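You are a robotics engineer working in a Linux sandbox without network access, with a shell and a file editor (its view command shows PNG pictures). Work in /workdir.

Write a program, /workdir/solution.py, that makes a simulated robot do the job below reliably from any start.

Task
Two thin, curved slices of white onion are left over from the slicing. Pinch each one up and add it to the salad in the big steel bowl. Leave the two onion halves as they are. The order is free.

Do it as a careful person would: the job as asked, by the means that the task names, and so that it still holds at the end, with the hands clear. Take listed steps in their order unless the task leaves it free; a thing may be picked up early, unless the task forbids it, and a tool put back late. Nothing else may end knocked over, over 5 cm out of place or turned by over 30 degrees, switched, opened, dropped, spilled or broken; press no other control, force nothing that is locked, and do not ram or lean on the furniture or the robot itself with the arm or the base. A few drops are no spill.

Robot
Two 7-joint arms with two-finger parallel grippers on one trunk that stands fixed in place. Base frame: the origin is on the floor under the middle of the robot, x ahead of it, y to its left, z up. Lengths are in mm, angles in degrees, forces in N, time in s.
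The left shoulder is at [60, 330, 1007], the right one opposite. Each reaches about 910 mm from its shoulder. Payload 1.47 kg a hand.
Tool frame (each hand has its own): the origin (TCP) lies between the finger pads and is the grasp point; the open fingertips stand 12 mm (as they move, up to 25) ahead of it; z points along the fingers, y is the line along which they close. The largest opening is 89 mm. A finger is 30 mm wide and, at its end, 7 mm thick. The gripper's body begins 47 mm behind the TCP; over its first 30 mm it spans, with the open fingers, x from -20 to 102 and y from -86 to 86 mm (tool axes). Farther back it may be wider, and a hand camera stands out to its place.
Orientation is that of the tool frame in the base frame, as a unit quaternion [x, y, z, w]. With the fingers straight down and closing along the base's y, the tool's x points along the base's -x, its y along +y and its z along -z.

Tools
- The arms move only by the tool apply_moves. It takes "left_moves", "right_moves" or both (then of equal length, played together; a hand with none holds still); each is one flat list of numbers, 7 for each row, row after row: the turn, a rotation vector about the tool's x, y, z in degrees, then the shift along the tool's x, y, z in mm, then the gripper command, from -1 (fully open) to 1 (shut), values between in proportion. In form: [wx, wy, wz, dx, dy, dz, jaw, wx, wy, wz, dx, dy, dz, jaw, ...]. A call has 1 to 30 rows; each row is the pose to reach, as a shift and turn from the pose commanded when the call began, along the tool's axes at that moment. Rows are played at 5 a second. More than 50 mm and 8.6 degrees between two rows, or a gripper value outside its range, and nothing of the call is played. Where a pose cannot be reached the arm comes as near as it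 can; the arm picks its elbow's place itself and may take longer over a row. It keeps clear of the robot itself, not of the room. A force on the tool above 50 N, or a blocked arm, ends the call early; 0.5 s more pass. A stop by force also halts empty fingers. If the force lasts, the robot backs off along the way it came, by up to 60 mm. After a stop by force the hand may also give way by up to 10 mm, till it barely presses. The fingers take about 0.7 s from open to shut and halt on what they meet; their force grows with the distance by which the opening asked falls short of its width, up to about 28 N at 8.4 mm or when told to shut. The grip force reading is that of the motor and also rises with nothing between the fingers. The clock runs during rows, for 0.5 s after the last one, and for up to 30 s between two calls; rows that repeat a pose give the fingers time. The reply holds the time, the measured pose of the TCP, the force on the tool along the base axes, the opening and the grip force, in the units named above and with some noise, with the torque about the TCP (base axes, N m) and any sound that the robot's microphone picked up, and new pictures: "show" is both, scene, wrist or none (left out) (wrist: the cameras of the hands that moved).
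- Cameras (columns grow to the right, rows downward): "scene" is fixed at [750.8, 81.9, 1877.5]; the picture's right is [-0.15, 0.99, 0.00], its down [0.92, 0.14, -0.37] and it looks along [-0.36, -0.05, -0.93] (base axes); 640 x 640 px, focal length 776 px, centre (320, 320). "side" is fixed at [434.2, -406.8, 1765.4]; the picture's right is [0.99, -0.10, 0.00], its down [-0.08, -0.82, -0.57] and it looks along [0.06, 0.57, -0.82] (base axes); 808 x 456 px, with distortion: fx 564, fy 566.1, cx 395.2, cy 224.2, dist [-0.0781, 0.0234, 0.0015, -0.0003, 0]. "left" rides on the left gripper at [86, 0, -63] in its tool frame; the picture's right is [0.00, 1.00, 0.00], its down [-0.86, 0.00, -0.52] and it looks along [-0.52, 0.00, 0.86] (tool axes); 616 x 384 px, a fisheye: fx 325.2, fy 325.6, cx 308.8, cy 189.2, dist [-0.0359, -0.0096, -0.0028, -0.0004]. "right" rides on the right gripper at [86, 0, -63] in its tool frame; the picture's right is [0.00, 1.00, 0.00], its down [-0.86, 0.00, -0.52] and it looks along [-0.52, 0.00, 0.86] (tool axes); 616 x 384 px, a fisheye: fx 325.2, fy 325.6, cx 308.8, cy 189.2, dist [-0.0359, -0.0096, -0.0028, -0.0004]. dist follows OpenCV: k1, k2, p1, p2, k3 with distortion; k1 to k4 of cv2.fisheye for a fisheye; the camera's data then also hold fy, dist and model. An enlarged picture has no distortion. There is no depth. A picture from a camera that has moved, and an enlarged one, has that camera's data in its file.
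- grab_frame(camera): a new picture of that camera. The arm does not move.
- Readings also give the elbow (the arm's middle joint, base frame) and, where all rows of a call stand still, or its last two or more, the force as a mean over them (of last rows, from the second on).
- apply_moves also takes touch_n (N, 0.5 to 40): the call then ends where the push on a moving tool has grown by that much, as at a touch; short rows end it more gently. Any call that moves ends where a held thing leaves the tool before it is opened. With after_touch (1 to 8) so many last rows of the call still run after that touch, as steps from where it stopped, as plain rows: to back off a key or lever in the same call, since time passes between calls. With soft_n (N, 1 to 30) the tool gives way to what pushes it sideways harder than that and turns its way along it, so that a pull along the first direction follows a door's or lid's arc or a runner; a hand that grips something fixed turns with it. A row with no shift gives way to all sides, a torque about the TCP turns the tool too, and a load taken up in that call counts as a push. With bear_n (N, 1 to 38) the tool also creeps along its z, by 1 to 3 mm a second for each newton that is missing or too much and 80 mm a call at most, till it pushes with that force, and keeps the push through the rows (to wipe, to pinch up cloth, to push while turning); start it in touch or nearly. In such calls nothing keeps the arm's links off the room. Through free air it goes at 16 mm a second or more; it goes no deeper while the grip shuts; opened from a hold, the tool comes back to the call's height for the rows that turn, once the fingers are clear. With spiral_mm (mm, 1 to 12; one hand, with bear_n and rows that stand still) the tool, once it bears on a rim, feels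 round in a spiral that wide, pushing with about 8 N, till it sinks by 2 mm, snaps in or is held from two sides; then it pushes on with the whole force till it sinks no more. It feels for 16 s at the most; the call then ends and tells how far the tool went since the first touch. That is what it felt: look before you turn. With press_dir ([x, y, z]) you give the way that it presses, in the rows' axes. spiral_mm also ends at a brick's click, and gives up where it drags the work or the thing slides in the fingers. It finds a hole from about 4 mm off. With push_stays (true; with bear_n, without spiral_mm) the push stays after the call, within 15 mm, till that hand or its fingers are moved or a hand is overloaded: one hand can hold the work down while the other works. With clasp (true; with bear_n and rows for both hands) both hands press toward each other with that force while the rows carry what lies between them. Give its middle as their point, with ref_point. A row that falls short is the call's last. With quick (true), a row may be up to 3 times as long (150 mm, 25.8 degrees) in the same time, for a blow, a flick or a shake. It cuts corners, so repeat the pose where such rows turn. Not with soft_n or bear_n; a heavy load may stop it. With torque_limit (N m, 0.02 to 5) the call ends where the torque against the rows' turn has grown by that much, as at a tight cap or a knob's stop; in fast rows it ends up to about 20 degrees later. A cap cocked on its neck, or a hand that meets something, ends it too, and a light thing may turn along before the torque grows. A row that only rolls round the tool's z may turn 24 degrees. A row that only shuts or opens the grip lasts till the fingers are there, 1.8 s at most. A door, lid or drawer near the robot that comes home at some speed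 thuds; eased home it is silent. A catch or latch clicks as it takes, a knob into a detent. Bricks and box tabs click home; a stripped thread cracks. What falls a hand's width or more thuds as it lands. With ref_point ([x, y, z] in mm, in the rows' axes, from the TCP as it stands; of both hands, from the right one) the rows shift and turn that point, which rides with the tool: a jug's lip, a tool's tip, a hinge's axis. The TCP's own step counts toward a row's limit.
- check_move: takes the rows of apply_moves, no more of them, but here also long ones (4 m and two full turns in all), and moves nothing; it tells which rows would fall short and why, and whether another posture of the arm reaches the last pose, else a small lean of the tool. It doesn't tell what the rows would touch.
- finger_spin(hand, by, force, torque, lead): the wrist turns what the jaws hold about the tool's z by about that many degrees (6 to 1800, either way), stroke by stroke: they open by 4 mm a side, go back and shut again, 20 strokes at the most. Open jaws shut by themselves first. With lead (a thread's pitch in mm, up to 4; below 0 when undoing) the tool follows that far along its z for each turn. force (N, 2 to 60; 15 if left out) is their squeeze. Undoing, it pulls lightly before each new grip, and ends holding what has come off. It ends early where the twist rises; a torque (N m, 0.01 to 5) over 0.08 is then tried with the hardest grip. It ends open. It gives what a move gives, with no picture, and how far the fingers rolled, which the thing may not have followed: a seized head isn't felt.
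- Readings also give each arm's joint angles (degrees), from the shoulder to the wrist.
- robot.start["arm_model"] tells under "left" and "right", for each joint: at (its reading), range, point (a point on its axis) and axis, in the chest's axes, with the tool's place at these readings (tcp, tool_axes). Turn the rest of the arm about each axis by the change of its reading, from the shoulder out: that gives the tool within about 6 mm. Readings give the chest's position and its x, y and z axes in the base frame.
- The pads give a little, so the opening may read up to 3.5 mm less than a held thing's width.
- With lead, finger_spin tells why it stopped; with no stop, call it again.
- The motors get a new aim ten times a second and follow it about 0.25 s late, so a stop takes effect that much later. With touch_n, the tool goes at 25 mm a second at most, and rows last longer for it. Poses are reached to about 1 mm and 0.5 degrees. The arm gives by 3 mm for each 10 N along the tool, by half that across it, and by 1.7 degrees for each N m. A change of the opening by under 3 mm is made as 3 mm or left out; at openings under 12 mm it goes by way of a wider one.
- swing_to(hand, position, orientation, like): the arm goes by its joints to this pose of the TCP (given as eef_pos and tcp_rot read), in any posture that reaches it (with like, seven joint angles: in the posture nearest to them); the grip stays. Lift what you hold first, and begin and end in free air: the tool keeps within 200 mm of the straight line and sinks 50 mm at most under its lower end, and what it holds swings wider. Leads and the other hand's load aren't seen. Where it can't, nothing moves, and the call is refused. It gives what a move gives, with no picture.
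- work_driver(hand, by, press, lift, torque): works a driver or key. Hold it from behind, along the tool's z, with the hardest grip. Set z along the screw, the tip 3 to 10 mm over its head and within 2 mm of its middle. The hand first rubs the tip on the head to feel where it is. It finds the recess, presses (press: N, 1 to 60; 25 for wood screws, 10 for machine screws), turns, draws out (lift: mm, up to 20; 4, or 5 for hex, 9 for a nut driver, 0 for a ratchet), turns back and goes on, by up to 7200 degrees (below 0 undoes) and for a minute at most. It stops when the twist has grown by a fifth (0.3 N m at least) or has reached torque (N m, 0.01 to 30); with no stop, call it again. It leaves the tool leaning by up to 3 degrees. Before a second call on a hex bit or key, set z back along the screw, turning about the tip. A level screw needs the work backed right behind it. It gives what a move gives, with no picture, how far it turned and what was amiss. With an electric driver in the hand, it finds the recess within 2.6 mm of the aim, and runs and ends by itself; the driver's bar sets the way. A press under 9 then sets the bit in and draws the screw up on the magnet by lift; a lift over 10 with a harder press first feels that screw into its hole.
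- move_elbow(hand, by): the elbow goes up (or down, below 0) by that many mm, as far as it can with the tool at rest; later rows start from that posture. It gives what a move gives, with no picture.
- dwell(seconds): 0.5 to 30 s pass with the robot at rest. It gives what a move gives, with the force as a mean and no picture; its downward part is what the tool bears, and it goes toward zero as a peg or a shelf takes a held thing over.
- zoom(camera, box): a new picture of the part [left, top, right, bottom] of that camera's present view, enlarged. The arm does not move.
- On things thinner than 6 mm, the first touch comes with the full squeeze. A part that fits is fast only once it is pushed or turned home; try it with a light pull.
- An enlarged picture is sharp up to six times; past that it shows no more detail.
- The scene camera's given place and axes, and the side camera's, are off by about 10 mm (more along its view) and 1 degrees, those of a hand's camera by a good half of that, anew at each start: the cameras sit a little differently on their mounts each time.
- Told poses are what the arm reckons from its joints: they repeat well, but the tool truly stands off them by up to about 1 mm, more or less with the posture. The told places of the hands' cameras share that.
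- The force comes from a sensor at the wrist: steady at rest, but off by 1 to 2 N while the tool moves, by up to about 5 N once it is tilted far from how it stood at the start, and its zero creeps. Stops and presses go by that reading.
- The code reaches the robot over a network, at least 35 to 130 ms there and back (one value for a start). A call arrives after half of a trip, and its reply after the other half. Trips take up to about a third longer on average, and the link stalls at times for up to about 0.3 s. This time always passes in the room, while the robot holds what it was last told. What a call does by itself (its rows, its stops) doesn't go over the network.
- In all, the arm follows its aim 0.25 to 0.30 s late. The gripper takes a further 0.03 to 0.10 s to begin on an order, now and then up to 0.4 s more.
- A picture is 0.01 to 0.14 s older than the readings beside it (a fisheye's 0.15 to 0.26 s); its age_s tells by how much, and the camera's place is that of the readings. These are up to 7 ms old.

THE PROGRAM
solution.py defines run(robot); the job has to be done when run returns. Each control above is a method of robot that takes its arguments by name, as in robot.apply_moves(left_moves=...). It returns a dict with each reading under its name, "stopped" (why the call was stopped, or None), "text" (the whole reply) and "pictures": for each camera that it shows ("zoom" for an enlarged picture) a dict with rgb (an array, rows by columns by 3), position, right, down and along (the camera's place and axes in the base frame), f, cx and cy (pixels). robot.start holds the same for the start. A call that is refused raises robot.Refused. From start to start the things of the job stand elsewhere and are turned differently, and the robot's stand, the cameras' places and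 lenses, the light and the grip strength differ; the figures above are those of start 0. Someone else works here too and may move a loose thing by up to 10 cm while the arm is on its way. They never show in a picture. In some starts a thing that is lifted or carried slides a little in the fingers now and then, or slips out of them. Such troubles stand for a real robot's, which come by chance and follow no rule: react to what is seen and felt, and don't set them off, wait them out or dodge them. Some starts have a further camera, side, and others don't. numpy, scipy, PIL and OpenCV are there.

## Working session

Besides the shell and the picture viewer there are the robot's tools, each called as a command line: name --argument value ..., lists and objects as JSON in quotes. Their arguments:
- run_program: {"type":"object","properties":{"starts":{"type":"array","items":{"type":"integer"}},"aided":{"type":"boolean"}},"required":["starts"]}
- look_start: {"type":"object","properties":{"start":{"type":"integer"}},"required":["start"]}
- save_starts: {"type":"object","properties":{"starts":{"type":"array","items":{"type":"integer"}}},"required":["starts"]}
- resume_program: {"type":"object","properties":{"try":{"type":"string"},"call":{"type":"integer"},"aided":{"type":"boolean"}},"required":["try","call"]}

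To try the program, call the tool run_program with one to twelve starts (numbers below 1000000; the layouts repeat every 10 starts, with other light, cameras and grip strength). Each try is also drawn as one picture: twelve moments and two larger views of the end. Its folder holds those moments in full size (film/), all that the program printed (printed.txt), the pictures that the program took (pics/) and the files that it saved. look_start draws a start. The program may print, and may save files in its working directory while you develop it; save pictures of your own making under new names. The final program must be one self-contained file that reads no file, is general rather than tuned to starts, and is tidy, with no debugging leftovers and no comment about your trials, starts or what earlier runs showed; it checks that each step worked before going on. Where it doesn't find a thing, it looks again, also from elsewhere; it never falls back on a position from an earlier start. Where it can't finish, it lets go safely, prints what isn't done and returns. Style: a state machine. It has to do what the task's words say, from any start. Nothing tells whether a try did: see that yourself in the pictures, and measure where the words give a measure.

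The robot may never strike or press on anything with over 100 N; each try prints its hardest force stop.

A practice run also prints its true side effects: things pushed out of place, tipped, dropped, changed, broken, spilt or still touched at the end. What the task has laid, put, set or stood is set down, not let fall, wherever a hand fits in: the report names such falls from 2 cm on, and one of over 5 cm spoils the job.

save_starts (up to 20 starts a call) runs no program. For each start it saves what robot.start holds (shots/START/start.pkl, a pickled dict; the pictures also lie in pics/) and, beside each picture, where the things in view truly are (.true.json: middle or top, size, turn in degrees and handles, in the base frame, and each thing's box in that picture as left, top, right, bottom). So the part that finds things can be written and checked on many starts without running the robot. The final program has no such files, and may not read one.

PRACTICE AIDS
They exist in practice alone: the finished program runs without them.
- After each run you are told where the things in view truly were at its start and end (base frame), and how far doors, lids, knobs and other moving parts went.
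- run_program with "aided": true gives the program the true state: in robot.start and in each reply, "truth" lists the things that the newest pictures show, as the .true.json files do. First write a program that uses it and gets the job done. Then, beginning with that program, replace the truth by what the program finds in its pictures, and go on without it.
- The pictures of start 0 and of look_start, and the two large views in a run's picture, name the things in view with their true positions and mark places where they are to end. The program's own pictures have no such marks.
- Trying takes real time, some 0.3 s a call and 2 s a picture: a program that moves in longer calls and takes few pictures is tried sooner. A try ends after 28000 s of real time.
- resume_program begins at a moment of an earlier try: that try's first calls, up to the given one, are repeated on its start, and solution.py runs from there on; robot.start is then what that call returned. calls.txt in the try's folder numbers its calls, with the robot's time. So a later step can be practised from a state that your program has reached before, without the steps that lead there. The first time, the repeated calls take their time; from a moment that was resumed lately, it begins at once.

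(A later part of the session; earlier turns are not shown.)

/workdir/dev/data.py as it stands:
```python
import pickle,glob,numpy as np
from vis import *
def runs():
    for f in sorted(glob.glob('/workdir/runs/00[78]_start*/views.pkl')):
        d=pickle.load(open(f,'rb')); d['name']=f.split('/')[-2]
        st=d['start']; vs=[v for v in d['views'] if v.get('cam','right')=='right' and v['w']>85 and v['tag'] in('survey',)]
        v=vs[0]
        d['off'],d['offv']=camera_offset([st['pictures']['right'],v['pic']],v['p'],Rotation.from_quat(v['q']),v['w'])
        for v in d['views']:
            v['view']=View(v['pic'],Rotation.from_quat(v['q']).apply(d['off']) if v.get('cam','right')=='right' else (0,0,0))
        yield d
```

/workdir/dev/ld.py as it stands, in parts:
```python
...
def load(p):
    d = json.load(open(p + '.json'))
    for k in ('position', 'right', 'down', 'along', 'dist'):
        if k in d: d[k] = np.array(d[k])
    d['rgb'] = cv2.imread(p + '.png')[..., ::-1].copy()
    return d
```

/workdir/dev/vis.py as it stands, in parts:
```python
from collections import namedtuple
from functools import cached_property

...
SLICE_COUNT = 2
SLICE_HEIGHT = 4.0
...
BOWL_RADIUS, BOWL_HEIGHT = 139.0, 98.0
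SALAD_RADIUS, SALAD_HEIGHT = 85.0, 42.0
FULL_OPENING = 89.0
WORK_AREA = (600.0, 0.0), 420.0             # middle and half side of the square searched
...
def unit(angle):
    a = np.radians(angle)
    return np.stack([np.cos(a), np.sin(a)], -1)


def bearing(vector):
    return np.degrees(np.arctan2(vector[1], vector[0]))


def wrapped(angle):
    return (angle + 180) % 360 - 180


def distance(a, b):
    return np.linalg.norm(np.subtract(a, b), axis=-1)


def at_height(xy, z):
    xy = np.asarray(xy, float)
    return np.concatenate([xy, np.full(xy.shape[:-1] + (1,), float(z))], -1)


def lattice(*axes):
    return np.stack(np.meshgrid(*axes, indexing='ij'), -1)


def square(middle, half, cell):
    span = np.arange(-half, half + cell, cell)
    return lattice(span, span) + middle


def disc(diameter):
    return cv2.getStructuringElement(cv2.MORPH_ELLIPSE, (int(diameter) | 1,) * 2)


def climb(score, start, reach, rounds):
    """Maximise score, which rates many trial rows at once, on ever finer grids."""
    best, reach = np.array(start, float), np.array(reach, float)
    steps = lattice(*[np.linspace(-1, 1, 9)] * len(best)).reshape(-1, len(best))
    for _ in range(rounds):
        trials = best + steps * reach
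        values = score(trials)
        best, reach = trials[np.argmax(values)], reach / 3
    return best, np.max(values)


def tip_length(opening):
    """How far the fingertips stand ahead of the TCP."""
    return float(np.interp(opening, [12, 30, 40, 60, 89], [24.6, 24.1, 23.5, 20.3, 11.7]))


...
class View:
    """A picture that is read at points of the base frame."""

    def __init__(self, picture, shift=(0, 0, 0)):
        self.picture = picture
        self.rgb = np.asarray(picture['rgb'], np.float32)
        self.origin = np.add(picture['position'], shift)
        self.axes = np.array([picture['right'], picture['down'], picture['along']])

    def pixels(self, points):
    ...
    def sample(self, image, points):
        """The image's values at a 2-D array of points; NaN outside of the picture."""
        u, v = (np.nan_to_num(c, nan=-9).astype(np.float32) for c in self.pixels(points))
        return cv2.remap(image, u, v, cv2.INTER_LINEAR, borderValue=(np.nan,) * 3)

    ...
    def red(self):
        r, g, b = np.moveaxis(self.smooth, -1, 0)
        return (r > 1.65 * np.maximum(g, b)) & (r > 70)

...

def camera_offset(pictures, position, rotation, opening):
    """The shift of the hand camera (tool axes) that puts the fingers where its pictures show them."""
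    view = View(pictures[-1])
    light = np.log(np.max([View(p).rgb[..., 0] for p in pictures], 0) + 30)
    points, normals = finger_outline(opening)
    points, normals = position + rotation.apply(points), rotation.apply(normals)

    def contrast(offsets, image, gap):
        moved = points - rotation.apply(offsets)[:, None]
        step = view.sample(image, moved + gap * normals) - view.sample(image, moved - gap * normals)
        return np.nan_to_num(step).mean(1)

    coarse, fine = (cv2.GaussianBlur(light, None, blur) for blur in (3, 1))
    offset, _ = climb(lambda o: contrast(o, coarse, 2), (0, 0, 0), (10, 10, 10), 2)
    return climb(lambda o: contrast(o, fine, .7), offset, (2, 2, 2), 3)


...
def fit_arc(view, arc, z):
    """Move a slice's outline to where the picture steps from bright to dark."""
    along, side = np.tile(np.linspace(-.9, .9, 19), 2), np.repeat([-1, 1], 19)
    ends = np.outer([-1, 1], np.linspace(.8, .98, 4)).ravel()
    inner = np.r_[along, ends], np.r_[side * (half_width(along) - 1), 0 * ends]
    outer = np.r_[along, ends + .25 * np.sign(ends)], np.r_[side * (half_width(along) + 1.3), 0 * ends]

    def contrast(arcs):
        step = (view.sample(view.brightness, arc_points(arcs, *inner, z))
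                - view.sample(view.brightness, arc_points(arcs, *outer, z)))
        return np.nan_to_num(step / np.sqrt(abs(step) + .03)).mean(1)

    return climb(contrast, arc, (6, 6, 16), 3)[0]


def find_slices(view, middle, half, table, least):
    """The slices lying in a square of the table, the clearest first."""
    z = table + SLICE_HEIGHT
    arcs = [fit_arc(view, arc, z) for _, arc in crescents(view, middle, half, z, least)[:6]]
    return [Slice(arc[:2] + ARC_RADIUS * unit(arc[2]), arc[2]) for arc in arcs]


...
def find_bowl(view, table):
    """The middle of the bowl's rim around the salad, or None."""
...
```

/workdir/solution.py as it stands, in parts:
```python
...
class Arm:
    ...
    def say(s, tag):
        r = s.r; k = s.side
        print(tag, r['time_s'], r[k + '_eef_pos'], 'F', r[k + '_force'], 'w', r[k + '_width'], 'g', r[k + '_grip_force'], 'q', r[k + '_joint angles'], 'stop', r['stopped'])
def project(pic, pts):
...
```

View /workdir/v/a.png

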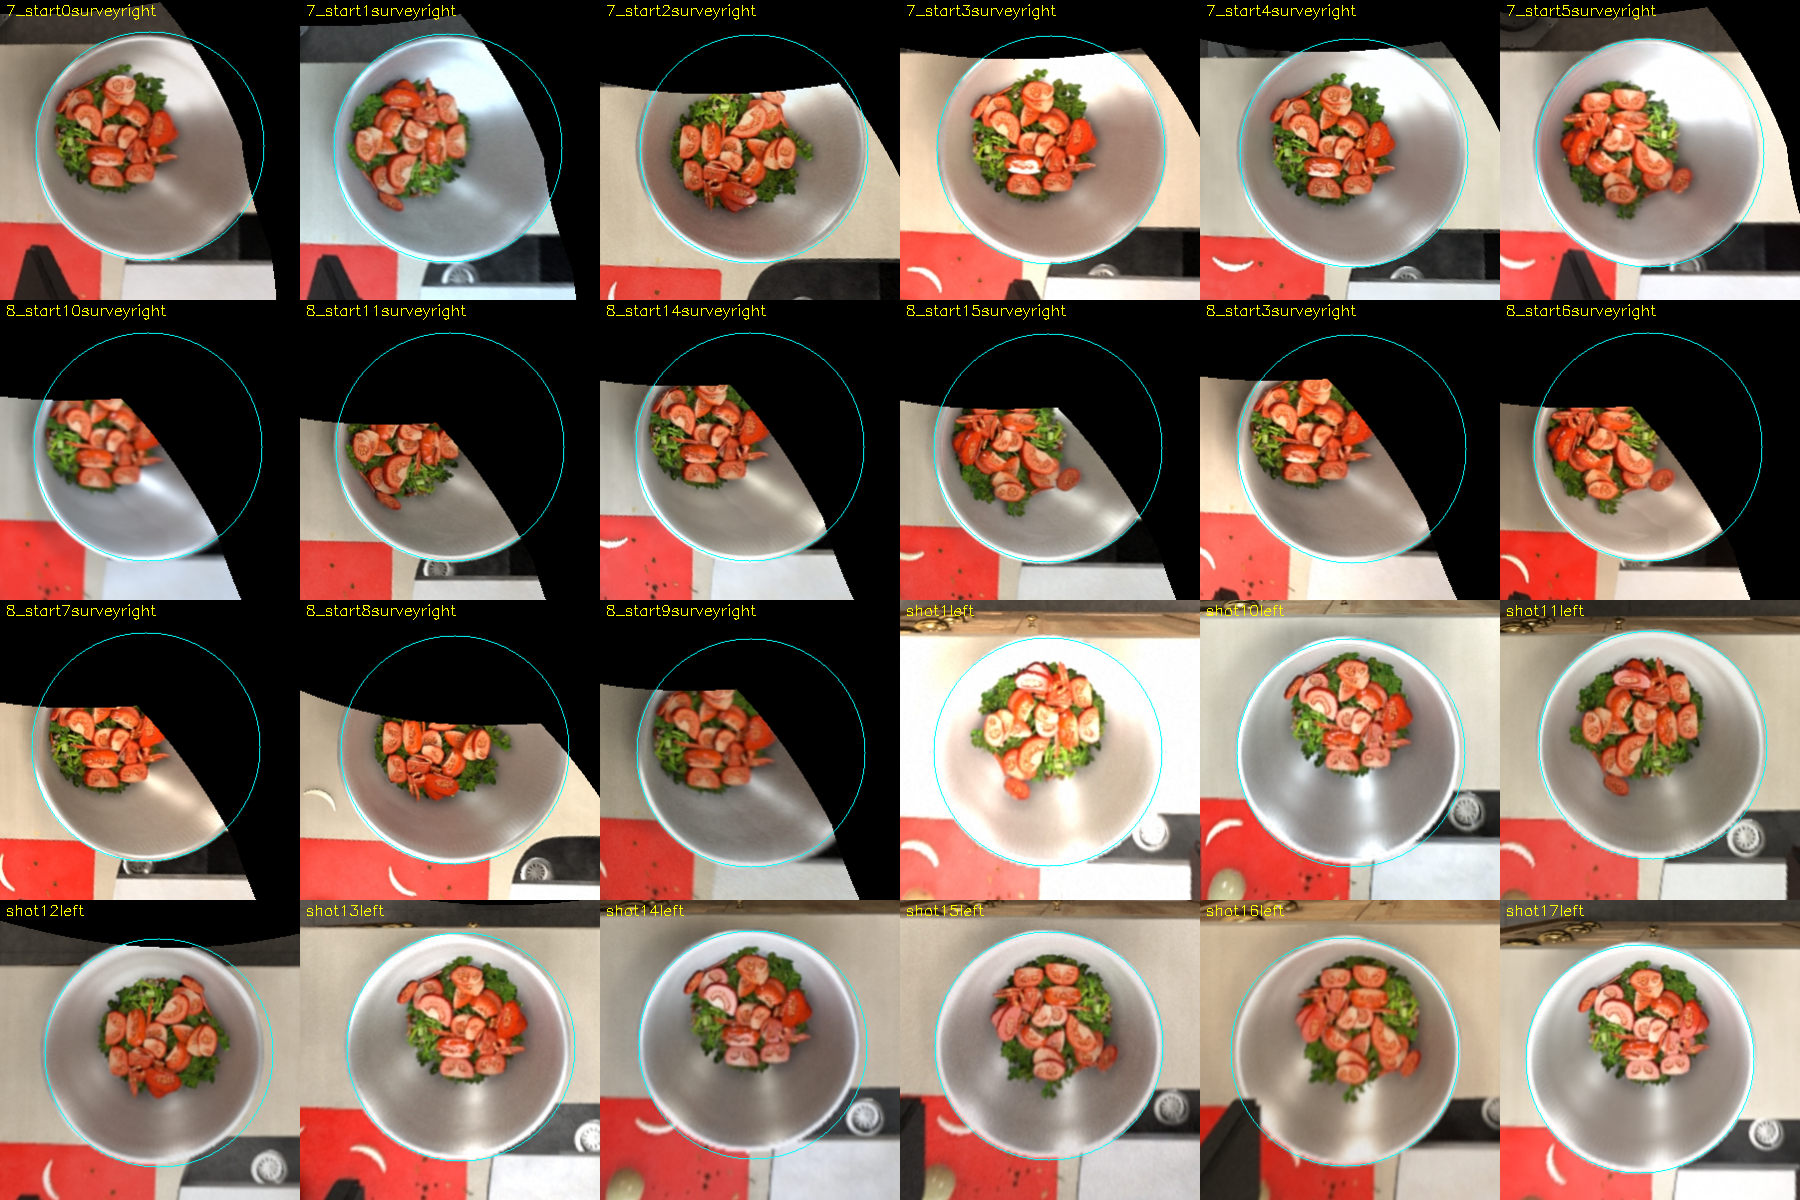

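```bash
cd /workdir/dev; python3 - <<'E'
s=open('vis.py').read()
# offset kept in camera axes
s=s.replace('''    def __init__(self, picture, shift=(0, 0, 0)):
        self.picture = picture
        self.rgb = np.asarray(picture['rgb'], np.float32)
        self.origin = np.add(picture['position'], shift)
        self.axes = np.array([picture['right'], picture['down'], picture['along']])
''','''    def __init__(self, picture, offset=(0, 0, 0)):
        self.picture = picture
        self.rgb = np.asarray(picture['rgb'], np.float32)
        self.axes = np.array([picture['right'], picture['down'], picture['along']])
        self.origin = picture['position'] + np.dot(offset, self.axes)
''')
s=s.replace("The shift of the hand camera (tool axes)","The shift of the hand camera, in its own axes,")
s=s.replace("moved = points - rotation.apply(offsets)[:, None]","moved = points - (offsets @ view.axes)[:, None]")
s=s.replace("offset, _ = climb(lambda o: contrast(o, coarse, 2), (0, 0, 0), (10, 10, 10), 2)","offset = climb(lambda o: contrast(o, coarse, 2), (0, 0, 0), (10, 10, 10), 2)")
s=s.replace('''        trials = best + steps * reach
        values = score(trials)
        best, reach = trials[np.argmax(values)], reach / 3
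    return best, np.max(values)''','''        trials = best + steps * reach
        best, reach = trials[np.argmax(score(trials))], reach / 3
    return best''')
s=s.replace("return climb(contrast, arc, (6, 6, 16), 3)[0]","return climb(contrast, arc, (6, 6, 16), 3)")
s+='''

def table_height(views):
    """The height at which two views agree best on the red mat, or None."""
    xy = square(*WORK_AREA, 2)
    mats = []
    for view in views:
        labels = cv2.connectedComponents(cv2.morphologyEx(view.red.astype(np.uint8), cv2.MORPH_OPEN, disc(5)))[1]
        mat = labels == np.argmax(np.bincount(labels.ravel(), view.red.ravel() * (labels.ravel() > 0)))
        mats.append(cv2.GaussianBlur(mat.astype(np.float32), None, 1) + 0 * view.brightness)

    def overlap(heights):
        pairs = ([view.sample(mat, at_height(xy, z)) for view, mat in zip(views, mats)] for z, in heights)
        return [np.nansum(np.minimum(a, b)) / (np.nansum(np.maximum(a, b)) + 1) for a, b in pairs]

    height = climb(overlap, [views[0].origin[2] - 330], [160], 5)
    return height[0] if overlap([height])[0] > .8 else None


def salad_heights(views, xy, table):
    """The height of the salad at a grid of points, from two views."""
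    heights = table + np.arange(12, 85, 1.5, dtype=np.float32)
    images = [np.log(view.smooth + 30) for view in views]
    images = [image - cv2.GaussianBlur(image, None, 12) for image in images]
    misfits = []
    for z in heights:
        a, b = (view.sample(image, at_height(xy, z)) for view, image in zip(views, images))
        misfits.append(cv2.GaussianBlur(np.nan_to_num(abs(a - b).sum(-1), nan=1), None, 2.5))
    return cv2.medianBlur(heights[np.argmin(misfits, 0)], 5)
'''
open('vis.py','w').write(s)
d=open('data.py').read()
d=d.replace("d['off'],d['offv']=","d['off']=").replace("Rotation.from_quat(v['q']).apply(d['off'])","d['off']")
open('data.py','w').write(d)
E
cat > mot.py <<'E'


# ---------------------------------------------------------------- moving

# yaw: the way that the hand camera faces; tilt: the way that the fingers lean, as long as the lean's angle
Pose = namedtuple('Pose', 'position yaw tilt')

WRIST_BACK, WRIST_INWARD, WRIST_REACH = 247.0, 76.0, 641.0   # the wrist's place from the TCP, and from the shoulder
TWIST_LIMIT = 25.0              # the last joint ends where the camera faces this near to straight outward
DESCENT_OPENING, HOLD_OPENING, RELEASE_OPENING = 30.0, 11.0, 22.0
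HOLD_FORCE = .7
TRAVEL_HEIGHT = BOWL_HEIGHT + 40                            # of the fingertips over the table
BOWL_MARGIN = 12.0

# Boxes in the tool frame that hold the half-shut hand: fingers, links, body, camera and its counterpart.
HAND_BOXES = [((-15, 15), (-25, 25), (0, 24)), ((-17, 17), (-45, 45), (-30, 0)), ((-25, 25), (-70, 70), (-150, -30)),
              ((25, 102), (-17, 17), (-90, -47)), ((-70, -25), (-25, 25), (-125, -75))]
HAND_POINTS = np.concatenate([lattice(*[np.linspace(*span, 4) for span in box]).reshape(-1, 3) for box in HAND_BOXES])


class Slipped(Exception):
    """The slice has left the fingers."""


class Blocked(Exception):
    """The hand did not get where it was sent."""


def rotation_of(yaw, tilt):
    lean = Rotation.from_rotvec([tilt[1], -tilt[0], 0], degrees=True)
    return lean * Rotation.from_euler('yz', [180, yaw], degrees=True)


def lowest_tip(rotation, opening):
    """How far the fingers' lowest corner stands under the TCP."""
    corners = lattice([-15, 15], [-opening / 2 - 7, opening / 2 + 7], [tip_length(opening)]).reshape(-1, 3)
    return -rotation.apply(corners)[:, 2].min()


def raised(pose, by):
    return pose._replace(position=pose.position + (0, 0, by))


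def between(a, b, share):
    return Pose(*(np.add(u, np.subtract(v, u) * share) for u, v in zip(a, b)))


class Hand:
    """One arm with its gripper and camera."""

    def __init__(self, robot, side):
        self.robot, self.side, self.reply = robot, side, robot.start
        self.shoulder = np.add(robot.start['chest position'], robot.start['arm_model'][side]['point'][1])
        self.outward = np.sign(self.shoulder[1])
        self.asked = FULL_OPENING
        self.open_pictures = [robot.start['pictures'][side]]
        self.camera_offset = np.zeros(3)

    def reading(self, name):
        return self.reply[f'{self.side}_{name}']

    @property
    def position(self):
        return np.array(self.reading('eef_pos'))

    @property
    def rotation(self):
        return Rotation.from_quat(self.reading('tcp_rot'))

    @property
    def pose(self):
        fingers = self.rotation.apply((0, 0, 1))
        tilt = unit(bearing(fingers)) * np.degrees(np.arccos(np.clip(-fingers[2], -1, 1)))
        upright = rotation_of(0, (0, 0)) * rotation_of(0, tilt).inv() * self.rotation
        return Pose(self.position, bearing(upright.apply((-1, 0, 0))), tilt)

    @property
    def tip_height(self):
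        return self.position[2] - lowest_tip(self.rotation, self.reading('width'))

    def azimuth(self, point):
        return bearing(np.subtract(point[:2], self.shoulder[:2]))

    def twist(self, pose):
        """The yaw counted from straight outward, which the last joint cannot turn through."""
        return (pose.yaw - self.azimuth(pose.position)) % 360

    def reaches(self, pose):
        wrist = pose.position - rotation_of(pose.yaw, pose.tilt).apply((0, 0, WRIST_BACK))
        wrist[:2] -= WRIST_INWARD * unit(self.azimuth(wrist))
        return distance(wrist, self.shoulder) < WRIST_REACH and TWIST_LIMIT <= self.twist(pose) <= 360 - TWIST_LIMIT

    def pointing(self, target, yaw, away=0.0):
        """The most upright pose in reach whose fingertips point at a target from that much higher up."""
        for lean in range(0, 36):
            tilt = lean * unit(self.azimuth(target))
            fingers = rotation_of(yaw, tilt).apply((0, 0, 1))
            pose = Pose(target + fingers * (away / fingers[2] - tip_length(HOLD_OPENING)), yaw, tilt)
            if self.reaches(pose):
                return pose
        return None

    def play(self, rows, **options):
        """Play rows of turn and shift; tells whether a touch ended them."""
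        jaw = 1 - 2 * self.asked / FULL_OPENING
        moves = [float(value) for row in rows for value in (*row, jaw)]
        self.reply = self.robot.apply_moves(**{f'{self.side}_moves': moves}, **options)
        stopped = self.reply['stopped']
        if stopped and 'held thing' in stopped:
            raise Slipped(stopped)
        if stopped and 'as much as was asked' not in stopped:
            raise Blocked(stopped)
        return bool(stopped)

    def move(self, goal, step=40.0, **options):
        """Go straight to a pose; tells whether a touch ended the move."""
        for _ in range(8):
            start, back = self.pose, self.rotation.inv()
            turn = (wrapped(self.azimuth(goal.position) - self.azimuth(start.position))
                    + self.twist(goal) - self.twist(start))
            count = 1 + int(max(distance(goal.position, start.position) / step,
                                np.hypot(turn, distance(goal.tilt, start.tilt)) / 7))
            way = [between(start, goal._replace(yaw=start.yaw + turn), (k + 1) / count) for k in range(count)]
            rows = [(*(back * rotation_of(p.yaw, p.tilt)).as_rotvec(degrees=True),
                     *back.apply(p.position - start.position)) for p in way[:17]]
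            if self.play(rows + rows[-1:], **options):
                return True
            if count <= 17:
                break
        if distance(self.position, goal.position) > 10:
            raise Blocked(f'the {self.side} hand fell short')
        return False

    def rise(self, by):
        """A short, exact step up from the pose last commanded."""
        shift = self.rotation.inv().apply((0, 0, by))
        self.play([(0, 0, 0, *(shift * share)) for share in (.5, 1)])

    def set_opening(self, opening):
        self.asked = opening
        self.play([(0,) * 6])

    def photograph(self):
        """A new picture. The first ones that show the open fingers serve to place the camera."""
        picture = self.robot.grab_frame(camera=self.side)['pictures'][self.side]
        if self.reading('width') > FULL_OPENING - 2 and len(self.open_pictures) < 4:
            self.open_pictures.append(picture)
            self.camera_offset = camera_offset(self.open_pictures, self.position, self.rotation, self.reading('width'))
        return picture

    def look(self):
        picture = self.photograph()
        return View(picture, self.camera_offset)


# ---------------------------------------------------------------- planning

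Grasp = namedtuple('Grasp', 'hand above down opening')


def bowl_clearance(pose, bowl, table):
    points = pose.position + rotation_of(pose.yaw, pose.tilt).apply(HAND_POINTS)
    beside = distance(points[:, :2], bowl) - BOWL_RADIUS
    return np.maximum(beside, points[:, 2] - table - BOWL_HEIGHT).min()


def pinch_pose(onion, yaw, tilt, opening, table):
    """The pose in which the fingertips touch the table on both sides of a slice's middle."""
    rotation = rotation_of(yaw, tilt)
    slope = rotation.apply((1, 0, 0))[2]
    bite = min(30, SLICE_HEIGHT / 2 / max(abs(slope), 1e-6))    # so much of a slanted pad meets the slice
    pad = rotation.apply((-np.sign(slope) * (15 - bite / 2), 0, tip_length(opening)))
    middle = onion.middle - bite / 30 * unit(onion.heading)
    return Pose(at_height(middle - pad[:2], table + lowest_tip(rotation, opening)), yaw, tilt)


def plan_grasp(hands, onion, bowl, table):
    """The squarest and most upright pinch that is in reach and clear of the bowl, or None."""
    options = lattice([0, -8, 8, -16, 16, -24, 24], np.arange(-16, 17, 2), [0, -1.5, 1.5, -3, 3]).reshape(-1, 3)
    costs = abs(options) @ (.4, 1, 3)
    best, best_cost = None, np.inf
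    for cost, (skew, pitch, roll) in sorted(zip(costs, map(tuple, options))):
        if cost >= best_cost:
            break
        opening = DESCENT_OPENING + .5 * abs(skew)
        for hand, yaw in product(hands, onion.heading + skew + np.array([-90, 90])):
            down = pinch_pose(onion, yaw, pitch * unit(yaw) + roll * unit(yaw + 90), opening, table)
            above = hand.reaches(raised(down, 5)) and hand.pointing(at_height(onion.middle, table), yaw, TRAVEL_HEIGHT)
            if not above:
                continue
            clearance = min(bowl_clearance(between(raised(down, 15), above, share), bowl, table)
                            for share in np.linspace(-.1, 1, 10))
            total = (cost + max(0, 40 - clearance) / 4 + abs(hand.twist(down) - hand.twist(hand.pose)) / 200
                     + distance(hand.shoulder[:2], onion.middle) / 500)
            if clearance > BOWL_MARGIN and total < best_cost:
                best, best_cost = Grasp(hand, above, down, opening), total
    return best


# ---------------------------------------------------------------- the job

SURE, LIKELY, HALF_HIDDEN = .68, .6, .4     # least match of a crescent
LOOKOUT_HEIGHT = 1130.0
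LOOKOUTS = [('right', (560, -170)), ('right', (560, -50)), ('right', (380, -200)), ('left', (560, 100)), ('left', (380, 200))]
MOST_STEPS = 150


class State(Enum):
    PREPARE = auto()
    SEARCH = auto()
    APPROACH = auto()
    DESCEND = auto()
    PINCH = auto()
    LIFT = auto()
    CARRY = auto()
    LAY = auto()
    CHECK = auto()
    RECOVER = auto()
    FINISH = auto()


class Job:
    """Each state is the method of its name and returns the next state."""

    def __init__(self, robot):
        self.robot = robot
        self.hands = {side: Hand(robot, side) for side in ('left', 'right')}
        self.hand = self.hands['right']     # the one at work; the other is parked
        self.table = self.bowl = self.scene_error = None
        self.waiting = []                   # slices seen and not yet tried
        self.onion = self.grasp = None
        self.laid = []

    def run(self):
        state = State.PREPARE
        for _ in range(MOST_STEPS):
            if state is State.FINISH:
                break
            try:
                state = getattr(self, state.name.lower())()
            except (Slipped, Blocked, self.robot.Refused) as trouble:
                print(f'{state.name}: {trouble}')
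                state = State.RECOVER
        self.finish()

    # ---- helpers

    def park(self, hand):
        position = hand.shoulder + (220, 90 * hand.outward, 220)
        hand.move(Pose(position, hand.azimuth(position) + 50 * hand.outward, (0, 0)))

    def use(self, hand):
        if hand is not self.hand:
            self.park(self.hand)
            self.hand = hand

    def photograph_from(self, side, xy):
        self.use(self.hands[side])
        self.hand.move(Pose(at_height(xy, LOOKOUT_HEIGHT), 15 * self.hand.outward, (0, 0)))
        return self.hand.photograph()

    def withdraw(self):
        """Up to where the hand passes over the bowl."""
        hand = self.hand
        if hand.tip_height < self.table + TRAVEL_HEIGHT - 20:
            hand.rise(15)
            pose = hand.pose
            tips = at_height((pose.position + hand.rotation.apply((0, 0, 24)))[:2], self.table)
            hand.move(hand.pointing(tips, pose.yaw, TRAVEL_HEIGHT))

    def update_bowl(self, view):
        """Find the bowl in a hand's view, else with the scene camera; tells whether it was seen."""
        bowl = find_bowl(view, self.table)
        if bowl is None:
            bowl = find_bowl(View(self.robot.grab_frame(camera='scene')['pictures']['scene']), self.table)
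            if bowl is None:
                return False
            bowl = bowl - self.scene_error
            if distance(bowl, self.bowl) < 25:
                return True
        self.bowl = bowl
        return True

    def slices_in(self, view, middle, half, least):
        found = find_slices(view, middle, half, self.table, least)
        return [onion for onion in found if distance(onion.middle, self.bowl) > BOWL_RADIUS - 30]

    # ---- states

    def prepare(self):
        self.park(self.hands['left'])
        pictures = [self.photograph_from(*lookout) for lookout in LOOKOUTS[:2]]
        views = [View(picture, self.hand.camera_offset) for picture in pictures]
        self.table = table_height(views)
        start = self.robot.start['pictures']
        self.bowl = find_bowl(View(start['right'], self.hand.camera_offset), self.table)
        self.scene_error = find_bowl(View(start['scene']), self.table) - self.bowl
        for view in views:
            for onion in self.slices_in(view, *WORK_AREA, SURE):
                if all(distance(onion.middle, other.middle) > 25 for other in self.waiting):
                    self.waiting.append(onion)
        return State.SEARCH

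    def search(self):
        for lookout in LOOKOUTS:
            if self.waiting:
                break
            picture = self.photograph_from(*lookout)
            self.waiting = self.slices_in(View(picture, self.hand.camera_offset), *WORK_AREA, SURE)
        if not self.waiting:
            return State.FINISH
        self.onion = self.waiting.pop(0)
        return State.APPROACH

    def approach(self):
        for _ in range(4):
            grasp = plan_grasp(self.hands.values(), self.onion, self.bowl, self.table)
            if grasp is None:
                return State.SEARCH
            self.use(grasp.hand)
            self.hand.asked = FULL_OPENING
            self.hand.move(grasp.above)
            view = self.hand.look()
            self.update_bowl(view)
            found = self.slices_in(view, self.onion.middle, 160, SURE)
            if not found:
                return State.SEARCH
            self.onion = min(found, key=lambda onion: distance(onion.middle, self.onion.middle))
            self.grasp = plan_grasp([self.hand], self.onion, self.bowl, self.table)
            if (self.grasp and distance(self.grasp.above.position, grasp.above.position) < 25
                    and abs(wrapped(self.grasp.above.yaw - grasp.above.yaw)) < 25):
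                return State.DESCEND
        return State.SEARCH

    def descend(self):
        hand, (_, _, down, opening) = self.hand, self.grasp
        hand.asked = opening
        if hand.move(raised(down, 15), step=20, touch_n=5):
            return State.RECOVER
        for _ in range(3):
            if not hand.move(raised(down, -12), step=3, touch_n=2.5) or abs(hand.tip_height - self.table) > 10:
                break
            table, touched = hand.tip_height, hand.position
            hand.rise(1 + lowest_tip(hand.rotation, HOLD_OPENING) - lowest_tip(hand.rotation, opening))
            found = find_slices(hand.look(), self.onion.middle, 50, table, HALF_HIDDEN)
            if not found:
                break
            down = pinch_pose(found[0], down.yaw, down.tilt, opening, table)
            error = (down.position - touched)[:2]
            if abs(error @ unit(down.yaw)) < 5 and abs(error @ unit(down.yaw + 90)) < 3:
                self.table = table
                return State.PINCH
            if np.linalg.norm(error) > 20:
                break
            hand.rise(7)
            hand.move(raised(down, 8))
        return State.RECOVER

    def pinch(self):
        """Close by a millimetre more each time till the pads just hold; a hard grip would crush the slice."""
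        hand = self.hand
        for opening in range(13, 6, -1):
            hand.set_opening(17)
            hand.set_opening(opening)
            if hand.reading('grip_force') > HOLD_FORCE:
                return State.LIFT
        hand.set_opening(DESCENT_OPENING)
        return State.RECOVER

    def lift(self):
        self.hand.rise(15)
        self.hand.move(self.grasp.above, step=25)
        return State.CARRY

    def carry(self):
        hand = self.hand
        for _ in range(3):
            bowl = self.bowl
            yaw = hand.azimuth(bowl) + np.clip(hand.twist(hand.pose), 90, 270)
            self.posts = [hand.pointing(at_height(bowl + 25 * unit(yaw) + aside * unit(yaw + 90), self.table + SALAD_HEIGHT),
                                        yaw, TRAVEL_HEIGHT - SALAD_HEIGHT + 10) for aside in (-25, 25)]
            self.posts.sort(key=lambda post: distance(post.position, hand.position))
            self.views = []
            for post in self.posts:
                hand.move(post, step=30)
                self.views.append(hand.look())
            if self.update_bowl(self.views[-1]) and distance(self.bowl, bowl) < 20:
                return State.LAY
        return State.FINISH

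    def lay(self):
        hand, yaw = self.hand, self.posts[-1].yaw
        xy = square(self.bowl, 70, 1.5)
        heights = salad_heights(self.views, xy, self.table)

        def under(spot):
            return heights[(abs((xy - spot) @ unit(yaw)) < 32) & (abs((xy - spot) @ unit(yaw + 90)) < 14)]

        def cost(spot):
            crowding = sum(max(0, 30 - distance(spot, other)) for other in self.laid)
            return np.percentile(under(spot), 97) - np.median(under(spot)) + crowding + distance(spot, self.bowl) / 8

        spot = min((self.bowl + a * unit(yaw) + b * unit(yaw + 90)
                    for a, b in product(range(-5, 16, 5), range(-30, 31, 5))), key=cost)
        low = hand.pointing(at_height(spot, np.percentile(under(spot), 97) + 4), yaw)
        if not hand.move(raised(low, 20), step=15, touch_n=4):
            hand.move(low, step=3, touch_n=1.5)
        hand.set_opening(RELEASE_OPENING)
        self.laid.append(spot)
        return State.CHECK

    def check(self):
        self.hand.rise(25)
        self.hand.look()
        for post in self.posts:
            self.hand.move(post)
            self.hand.look()
        return State.FINISH if len(self.laid) == SLICE_COUNT else State.SEARCH

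    def recover(self):
        self.withdraw()
        self.hand.set_opening(FULL_OPENING)
        self.waiting = []
        return State.SEARCH

    def finish(self):
        self.withdraw()
        self.park(self.hand)
        print(f'{len(self.laid)} of {SLICE_COUNT} slices laid')


def run(robot):
    Job(robot).run()
E
cat > dbg.py <<'E'


_LOG = []
def _wrap():
    np.set_printoptions(precision=1, suppress=True)
    play, photo = Hand.play, Hand.photograph
    def p2(self, rows, **o):
        try: return play(self, rows, **o)
        finally:
            r = self.reading
            _LOG.append(f"  t{self.reply['time_s']} {self.side[0]} n{len(rows)} {r('eef_pos')} F{r('force')} ask{self.asked:.0f} w{r('width')} g{r('grip_force')} j7 {r('joint angles')[6]} {(self.reply['stopped'] or '')[:30]}")
            if self.asked < 14: _G.append((self.asked, r('width'), r('grip_force')))
    def ph(self):
        p = photo(self); _V.append(dict(pic=p, off=self.camera_offset.copy(), p=self.position, q=self.rotation.as_quat(), w=self.reading('width'), side=self.side, state=_S[0], table=_S[1].table, bowl=_S[1].bowl, t=self.reply['time_s']))
        return p
    Hand.play, Hand.photograph = p2, ph
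    for st in State:
        name = st.name.lower()
        def mk(f, name):
            def g(self):
                _S[:] = [name, self]; _LOG.append(name.upper()); del _G[:]
                out = f(self)
                msg = None
                if name == 'prepare': msg = f'table {self.table:.1f} bowl {self.bowl} off {self.hand.camera_offset} seen {[(o.middle, int(o.heading)) for o in self.waiting]}'.replace('array', '')
                if name == 'approach' and self.grasp:
                    d = self.grasp.down; msg = f'{self.hand.side} {self.onion.middle} h{self.onion.heading:.0f} tw{self.hand.twist(d):.0f} pitch {np.dot(d.tilt, unit(d.yaw)):.0f} roll {np.dot(d.tilt, unit(d.yaw + 90)):.1f} w{self.grasp.opening:.0f} cl{bowl_clearance(d, self.bowl, self.table):.0f}'
                if name == 'descend': msg = f'table {self.table:.1f}'
                if name == 'pinch': msg = f'{_G[-2:]}'
                if name == 'lay': msg = f'bowl {self.bowl} at {self.hand.position} tips {self.hand.tip_height:.0f} gmax {max([g[2] for g in _G] + [0])} touch {"the force" in "".join(_LOG[-3:])}'
                if name not in ('prepare', 'approach', 'descend', 'pinch', 'lay', 'search', 'lift', 'carry', 'check', 'finish') or (out and out.name in ('RECOVER', 'FINISH') and name != 'check'): msg = msg or ''
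                if msg is not None: print(name, msg, '->', out and out.name[:4])
                return out
            return g
        setattr(Job, name, mk(getattr(Job, name), name))
_V, _S, _G = [], [None, None], []
_wrap()
def run(robot):
    import pickle
    try: Job(robot).run()
    finally:
        open('log.txt', 'w').write('\n'.join(_LOG)); pickle.dump(_V, open('views.pkl', 'wb'))
E
sed -i 's/^from functools import cached_property/from enum import Enum, auto\nfrom functools import cached_property\nfrom itertools import product/' vis.py
cat vis.py mot.py > sol.py; cat sol.py dbg.py > ../solution.py
python3 - <<'E'
import pickle,time,json
from sol import *
np.set_printoptions(precision=1,suppress=True)
class Rb: pass
for n in range(10):
    r=Rb(); r.start=pickle.load(open(f'../shots/{n}/start.pkl','rb'))
    hands=[Hand(r,s) for s in ('left','right')]
    B=find_bowl(View(r.start['pictures']['right']),880)
    for o in find_slices(View(r.start['pictures']['scene']),*WORK_AREA,881,.6)[:2]:
        t=time.time(); g=plan_grasp(hands,o,B,881)
        print(n,o.middle,int(o.heading),g and (g.hand.side,int(g.hand.twist(g.down)),g.down.tilt,g.above.tilt,g.opening,int(bowl_clearance(g.down,B,881))),round(time.time()-t,2))
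print(hands[1].pose, rotation_of(0,(0,0)).as_quat())
E
```

```text
0 [ 672.1 -137.3] 298 ('right', 191, array([ 0., -0.]), array([0., 0.]), np.float64(30.0), 145) 0.0
0 [657.6 -39.1] 210 ('right', 94, array([-0.,  0.]), array([1.8, 0.9]), np.float64(30.0), 54) 0.01
1 [684.3 -27.9] 151 ('right', 215, array([ 0., -0.]), array([5.4, 2.6]), np.float64(30.0), 82) 0.0
1 [ 683.4 -108.3] 148 ('right', 219, array([ 0., -0.]), array([1.9, 0.7]), np.float64(30.0), 142) 0.0
2 [ 628.7 -103.6] 280 ('right', 169, array([ 0., -0.]), array([0., 0.]), np.float64(30.0), 80) 0.0
2 [ 620.3 -217.1] 175 ('right', 253, array([ 0., -0.]), array([0., 0.]), np.float64(30.0), 143) 0.0
3 [670.1 -70.8] 146 ('right', 213, array([ 0., -0.]), array([1.8, 0.8]), np.float64(30.0), 62) 0.0
3 [ 638.9 -211.8] 347 ('right', 245, array([ 0., -0.]), array([0., 0.]), np.float64(30.0), 133) 0.0
4 [ 578.  -186.7] 129 ('right', 203, array([ 0., -0.]), array([0., 0.]), np.float64(30.0), 77) 0.0
4 [600.9 -66. ] 354 ('left', 144, array([-2.5,  7.6]), array([ 2.4, -1.8]), np.float64(42.0), 8) 1.23
5 [652.6 -65.8] 348 ('right', 234, array([ 0., -0.]), array([0., 0.]), np.float64(30.0), 26) 0.01
5 [ 645.9 -164.3] 150 ('right', 224, array([ 0., -0.]), array([0., 0.]), np.float64(30.0), 102) 0.0
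6 [728.  -81.8] 135 ('right', 205, array([2.8, 2.9]), array([8.4, 3.1]), np.float64(30.0), 41) 0.02
6 [ 714.6 -246.8] 50 ('right', 313, array([0., 0.]), array([2. , 0.3]), np.float64(30.0), 118) 0.0
7 [693.2 -50.6] 287 ('right', 173, array([ 0., -0.]), array([5.5, 2.4]), np.float64(30.0), 81) 0.0
7 [ 660.7 -184.2] 301 ('right', 197, array([ 0., -0.]), array([0., 0.]), np.float64(30.0), 151) 0.0
8 [720.2 -28.5] 313 ('right', 198, array([5.8, 5.5]), array([10. ,  4.6]), np.float64(30.0), 37) 0.05
8 [ 691.9 -134.5] 148 ('right', 221, array([ 0., -0.]), array([1.9, 0.6]), np.float64(30.0), 56) 0.0
9 [706.2 -52.9] 150 ('right', 217, array([1. , 1.7]), array([7.4, 3.2]), np.float64(30.0), 70) 0.0
9 [ 676.4 -156. ] 300 ('right', 194, array([ 0., -0.]), array([0., 0.]), np.float64(30.0), 130) 0.0
Pose(position=array([ 344.6, -186.4, 1200.7]), yaw=np.float64(2.4265845982932477e-20), tilt=array([ 0.1, -0.1])) [0. 1. 0. 0.]
```

run_program --starts '[0,4,6]'

```text
start 0: the program crashed; ended at 38 s after 25 calls; force stops 0; side effects: onion slice is still touched; picture: runs/009_start0/film.png
truly, at the start (base frame, mm): slice of onion middle [686.0, -123.0, 883.0], turned 59.0 degrees; big steel salad bowl middle [490.0, 170.0, 929.0], turned -90.0 degrees; slice of onion middle [686.0, -30.0, 883.0], turned -32.0 degrees; slice of tomato middle [415.0, 174.0, 921.0], turned -80.0 degrees; slice of tomato middle [424.0, 175.0, 916.0], turned -90.0 degrees; strip of chilli middle [415.0, 124.0, 918.0], turned -78.0 degrees; slice of tomato middle [437.0, 92.0, 926.0], turned -90.0 degrees; pinch of chopped herbs middle [413.0, 160.0, 917.0], turned -88.0 degrees; slice of tomato middle [459.0, 197.0, 919.0], turned -89.0 degrees; slice of tomato middle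 [445.0, 169.0, 910.0], turned -90.0 degrees; slice of tomato middle [443.0, 118.0, 914.0], turned -92.0 degrees; pinch of chopped herbs middle [423.0, 206.0, 915.0], turned -91.0 degrees; slice of tomato middle [465.0, 129.0, 917.0], turned -91.0 degrees; slice of tomato middle [456.0, 207.0, 911.0], turned -89.0 degrees; pinch of chopped herbs middle [434.0, 126.0, 903.0], turned -90.0 degrees; strip of chilli middle [477.0, 219.0, 916.0], turned -74.0 degrees
truly, at the end (base frame, mm): slice of onion middle [448.0, 165.0, 1031.0], turned 92.0 degrees; big steel salad bowl middle [490.0, 170.0, 929.0], turned -90.0 degrees; slice of onion middle [686.0, -30.0, 883.0], turned -32.0 degrees; slice of tomato middle [465.0, 129.0, 917.0], turned -91.0 degrees; slice of tomato middle [415.0, 174.0, 921.0], turned -80.0 degrees; slice of tomato middle [459.0, 197.0, 919.0], turned -89.0 degrees; slice of tomato middle [491.0, 186.0, 918.0], turned -89.0 degrees; slice of tomato middle [424.0, 175.0, 916.0], turned -90.0 degrees; slice of tomato middle [445.0, 169.0, 910.0], turned -90.0 degrees; slice of tomato middle [437.0, 92.0, 926.0], turned -90.0 degrees; slice of tomato middle [443.0, 118.0, 914.0], turned -92.0 degrees; strip of chilli middle [415.0, 124.0, 918.0], turned -78.0 degrees; slice of tomato middle [491.0, 168.0, 911.0], turned -90.0 degrees; strip of chilli middle [521.0, 144.0, 922.0], turned -90.0 degrees; crumb of minced pork middle [419.0, 147.0, 910.0], turned -89.0 degrees; strip of chilli middle [500.0, 136.0, 913.0], turned -83.0 degrees
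truly, parts that move: top drawer slides from 0 (shut) to 475 (open) mm: 0 at the start, 0 to 0 on the way, 0 at the end
prepare table 880.4 bowl [489.9 168.5] off [ 2.3 -3.2  8.4] seen [(([ 689.5, -134.9]), 296), (([675. , -35.6]), 210)] -> SEAR
approach right [ 689.9 -133.6] h299 tw192 pitch 0 roll 0.0 w30 cl151 -> DESC
descend table 881.5 -> PINC
pinch [(12, 12.4, 0.6), (11, 12.0, 2.0)] -> LIFT
Traceback (most recent call last):
  File "solution.py", line 744, in run
    try: Job(robot).run()
         ~~~~~~~~~~~~~~^^
  File "solution.py", line 512, in run
    state = getattr(self, state.name.lower())()
  File "solution.py", line 727, in g
    out = f(self)
  File "solution.py", line 666, in lay
    heights = salad_heights(self.views, xy, self.table)
  File "solution.py", line 272, in salad_heights
    return cv2.medianBlur(heights[np.argmin(misfits, 0)], 5)
           ~~~~~~~~~~~~~~^^^^^^^^^^^^^^^^^^^^^^^^^^^^^^^^^^^
cv2.error: OpenCV(4.12.0) /io/opencv/modules/imgproc/src/median_blur.simd.hpp:887: error: (-210:Unsupported format or combination of formats)  in function 'medianBlur'

start 4: the program crashed; ended at 87 s after 61 calls; force stops 0; side effects: onion slice broken; onion slice is still touched; picture: runs/009_start4/film.png
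truly, at the start (base frame, mm): slice of onion middle [619.0, -209.0, 883.0], turned -110.0 degrees; big steel salad bowl middle [440.0, 70.0, 929.0], turned -90.0 degrees; slice of onion middle [623.0, -74.0, 883.0], turned 112.0 degrees; slice of tomato middle [365.0, 74.0, 921.0], turned -80.0 degrees; slice of tomato middle [409.0, 97.0, 919.0], turned -89.0 degrees; slice of tomato middle [374.0, 75.0, 916.0], turned -90.0 degrees; slice of tomato middle [441.0, 86.0, 918.0], turned -89.0 degrees; strip of chilli middle [427.0, 119.0, 916.0], turned -74.0 degrees; slice of tomato middle [395.0, 69.0, 910.0], turned -90.0 degrees; slice of tomato middle [415.0, 29.0, 917.0], turned -91.0 degrees; slice of tomato middle [387.0, -8.0, 926.0], turned -90.0 degrees; slice of tomato middle [430.0, 134.0, 919.0], turned -88.0 degrees; strip of chilli middle [365.0, 24.0, 918.0], turned -78.0 degrees; slice of tomato middle [406.0, 107.0, 911.0], turned -89.0 degrees; strip of chilli middle [436.0, 108.0, 914.0], turned -92.0 degrees; pinch of chopped herbs middle [363.0, 60.0, 917.0], turned -88.0 degrees
truly, at the end (base frame, mm): slice of onion middle [619.0, -209.0, 883.0], turned -110.0 degrees; big steel salad bowl middle [440.0, 70.0, 929.0], turned -90.0 degrees; slice of onion middle [417.0, 39.0, 1030.0], turned 134.0 degrees; slice of tomato middle [415.0, 29.0, 917.0], turned -91.0 degrees; strip of chilli middle [471.0, 44.0, 922.0], turned -90.0 degrees; slice of tomato middle [387.0, -8.0, 926.0], turned -90.0 degrees; strip of chilli middle [450.0, 36.0, 913.0], turned -83.0 degrees; slice of tomato middle [441.0, 86.0, 918.0], turned -89.0 degrees; slice of tomato middle [393.0, 18.0, 914.0], turned -92.0 degrees; slice of tomato middle [469.0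, 57.0, 916.0], turned -89.0 degrees; slice of tomato middle [441.0, 68.0, 911.0], turned -90.0 degrees; strip of chilli middle [459.0, 90.0, 917.0], turned -79.0 degrees; slice of tomato middle [409.0, 97.0, 919.0], turned -89.0 degrees; crumb of minced pork middle [432.0, -4.0, 910.0], turned -90.0 degrees; slice of tomato middle [395.0, 69.0, 910.0], turned -90.0 degrees; crumb of minced pork middle [441.0, -8.0, 911.0], turned -86.0 degrees
prepare table 888.3 bowl [445.  70.] off [-1.2 -6.8  4.6] seen [(([636.1, -76.4]), -6), (([ 614.1, -197.2]), 129)] -> SEAR
approach right [635.6 -75.7] h354 tw240 pitch 0 roll 0.0 w30 cl28 -> DESC
descend table 882.4 -> PINC
pinch [(11, 11.2, 0.6), (10, 10.4, 10.1)] -> LIFT
LIFT: stopped in row 2 (right hand): the held thing left the tool; the commanded pose is now the measured one
recover  -> SEAR
approach right [637.4 -77.6] h352 tw239 pitch 0 roll 0.0 w30 cl30 -> DESC
descend table 882.4 -> RECO
recover  -> SEAR
approach right [637.6 -77.9] h352 tw238 pitch 0 roll 0.0 w30 cl30 -> DESC
descend table 882.5 -> PINC
pinch [(10, 10.9, 0.1), (9, 10.4, 1.9)] -> LIFT
Traceback (most recent call last):
  File "solution.py", line 744, in run
    try: Job(robot).run()
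         ~~~~~~~~~~~~~~^^
  File "solution.py", line 512, in run
    state = getattr(self, state.name.lower())()
  File "solution.py", line 727, in g
    out = f(self)
  File "solution.py", line 666, in lay
    heights = salad_heights(self.views, xy, self.table)
  File "solution.py", line 272, in salad_heights
    return cv2.medianBlur(heights[np.argmin(misfits, 0)], 5)
           ~~~~~~~~~~~~~~^^^^^^^^^^^^^^^^^^^^^^^^^^^^^^^^^^^
cv2.error: OpenCV(4.12.0) /io/opencv/modules/imgproc/src/median_blur.simd.hpp:887: error: (-210:Unsupported format or combination of formats)  in function 'medianBlur'

start 6: the program crashed; ended at 35 s after 24 calls; force stops 0; side effects: onion slice is still touched; picture: runs/009_start6/film.png
truly, at the start (base frame, mm): slice of onion middle [721.0, -236.0, 883.0], turned 171.0 degrees; big steel salad bowl middle [523.0, 53.0, 929.0], turned 87.0 degrees; slice of onion middle [749.0, -72.0, 883.0], turned -106.0 degrees; slice of tomato middle [465.0, 67.0, 911.0], turned 87.0 degrees; strip of chilli middle [493.0, 81.0, 922.0], turned 87.0 degrees; slice of tomato middle [467.0, 19.0, 912.0], turned 87.0 degrees; pinch of chopped herbs middle [457.0, 49.0, 903.0], turned 87.0 degrees; pinch of chopped herbs middle [462.0, 88.0, 903.0], turned 87.0 degrees; slice of tomato middle [495.0, 67.0, 916.0], turned 87.0 degrees; pinch of chopped herbs middle [462.0, 14.0, 903.0], turned 87.0 degrees; strip of chilli middle [492.0, 9.0, 917.0], turned 79.0 degrees; strip of chilli middle [483.0, -8.0, 916.0], turned 95.0 degrees; strip of chilli middle [500.0, 26.0, 917.0], turned 87.0 degrees; strip of chilli middle [503.0, 34.0, 917.0], turned 98.0 degrees; strip of chilli middle [488.0, -14.0, 918.0], turned 91.0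 degrees; strip of chilli middle [499.0, 0.0, 919.0], turned 96.0 degrees
truly, at the end (base frame, mm): slice of onion middle [545.0, 40.0, 1030.0], turned 156.0 degrees; big steel salad bowl middle [523.0, 53.0, 929.0], turned 87.0 degrees; slice of onion middle [749.0, -72.0, 883.0], turned -106.0 degrees; slice of tomato middle [552.0, 24.0, 919.0], turned 88.0 degrees; slice of tomato middle [521.0, 37.0, 918.0], turned 88.0 degrees; slice of tomato middle [598.0, 45.0, 921.0], turned 97.0 degrees; slice of tomato middle [589.0, 44.0, 916.0], turned 87.0 degrees; slice of tomato middle [551.0, 92.0, 917.0], turned 86.0 degrees; slice of tomato middle [568.0, 51.0, 910.0], turned 87.0 degrees; strip of chilli middle [534.0, 3.0, 916.0], turned 103.0 degrees; strip of chilli middle [503.0, 34.0, 917.0], turned 98.0 degrees; slice of tomato middle [522.0, 55.0, 911.0], turned 87.0 degrees; strip of chilli middle [525.0, 15.0, 914.0], turned 85.0 degrees; slice of tomato middle [555.0, 14.0, 911.0], turned 87.0 degrees; strip of chilli middle [500.0, 26.0, 917.0], turned 87.0 degrees; strip of chilli middle [493.0, 81.0, 922.0], turned 87.0 degrees
truly, parts that move: top drawer slides from 0 (shut) to 475 (open) mm: 0 at the start, 0 to 0 on the way, 0 at the end
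prepare table 883.7 bowl [517.3  50.3] off [-1.4  7.1 -0.8] seen [(([ 722.4, -226.7]), 51), (([735.7, -65.6]), 135)] -> SEAR
approach right [ 727.  -226.4] h51 tw312 pitch 0 roll 0.0 w30 cl106 -> DESC
descend table 881.4 -> PINC
pinch [(12, 12.1, 0.4), (11, 12.1, 2.1)] -> LIFT
Traceback (most recent call last):
  File "solution.py", line 744, in run
    try: Job(robot).run()
         ~~~~~~~~~~~~~~^^
  File "solution.py", line 512, in run
    state = getattr(self, state.name.lower())()
  File "solution.py", line 727, in g
    out = f(self)
  File "solution.py", line 666, in lay
    heights = salad_heights(self.views, xy, self.table)
  File "solution.py", line 272, in salad_heights
    return cv2.medianBlur(heights[np.argmin(misfits, 0)], 5)
           ~~~~~~~~~~~~~~^^^^^^^^^^^^^^^^^^^^^^^^^^^^^^^^^^^
cv2.error: OpenCV(4.12.0) /io/opencv/modules/imgproc/src/median_blur.simd.hpp:887: error: (-210:Unsupported format or combination of formats)  in function 'medianBlur'
```

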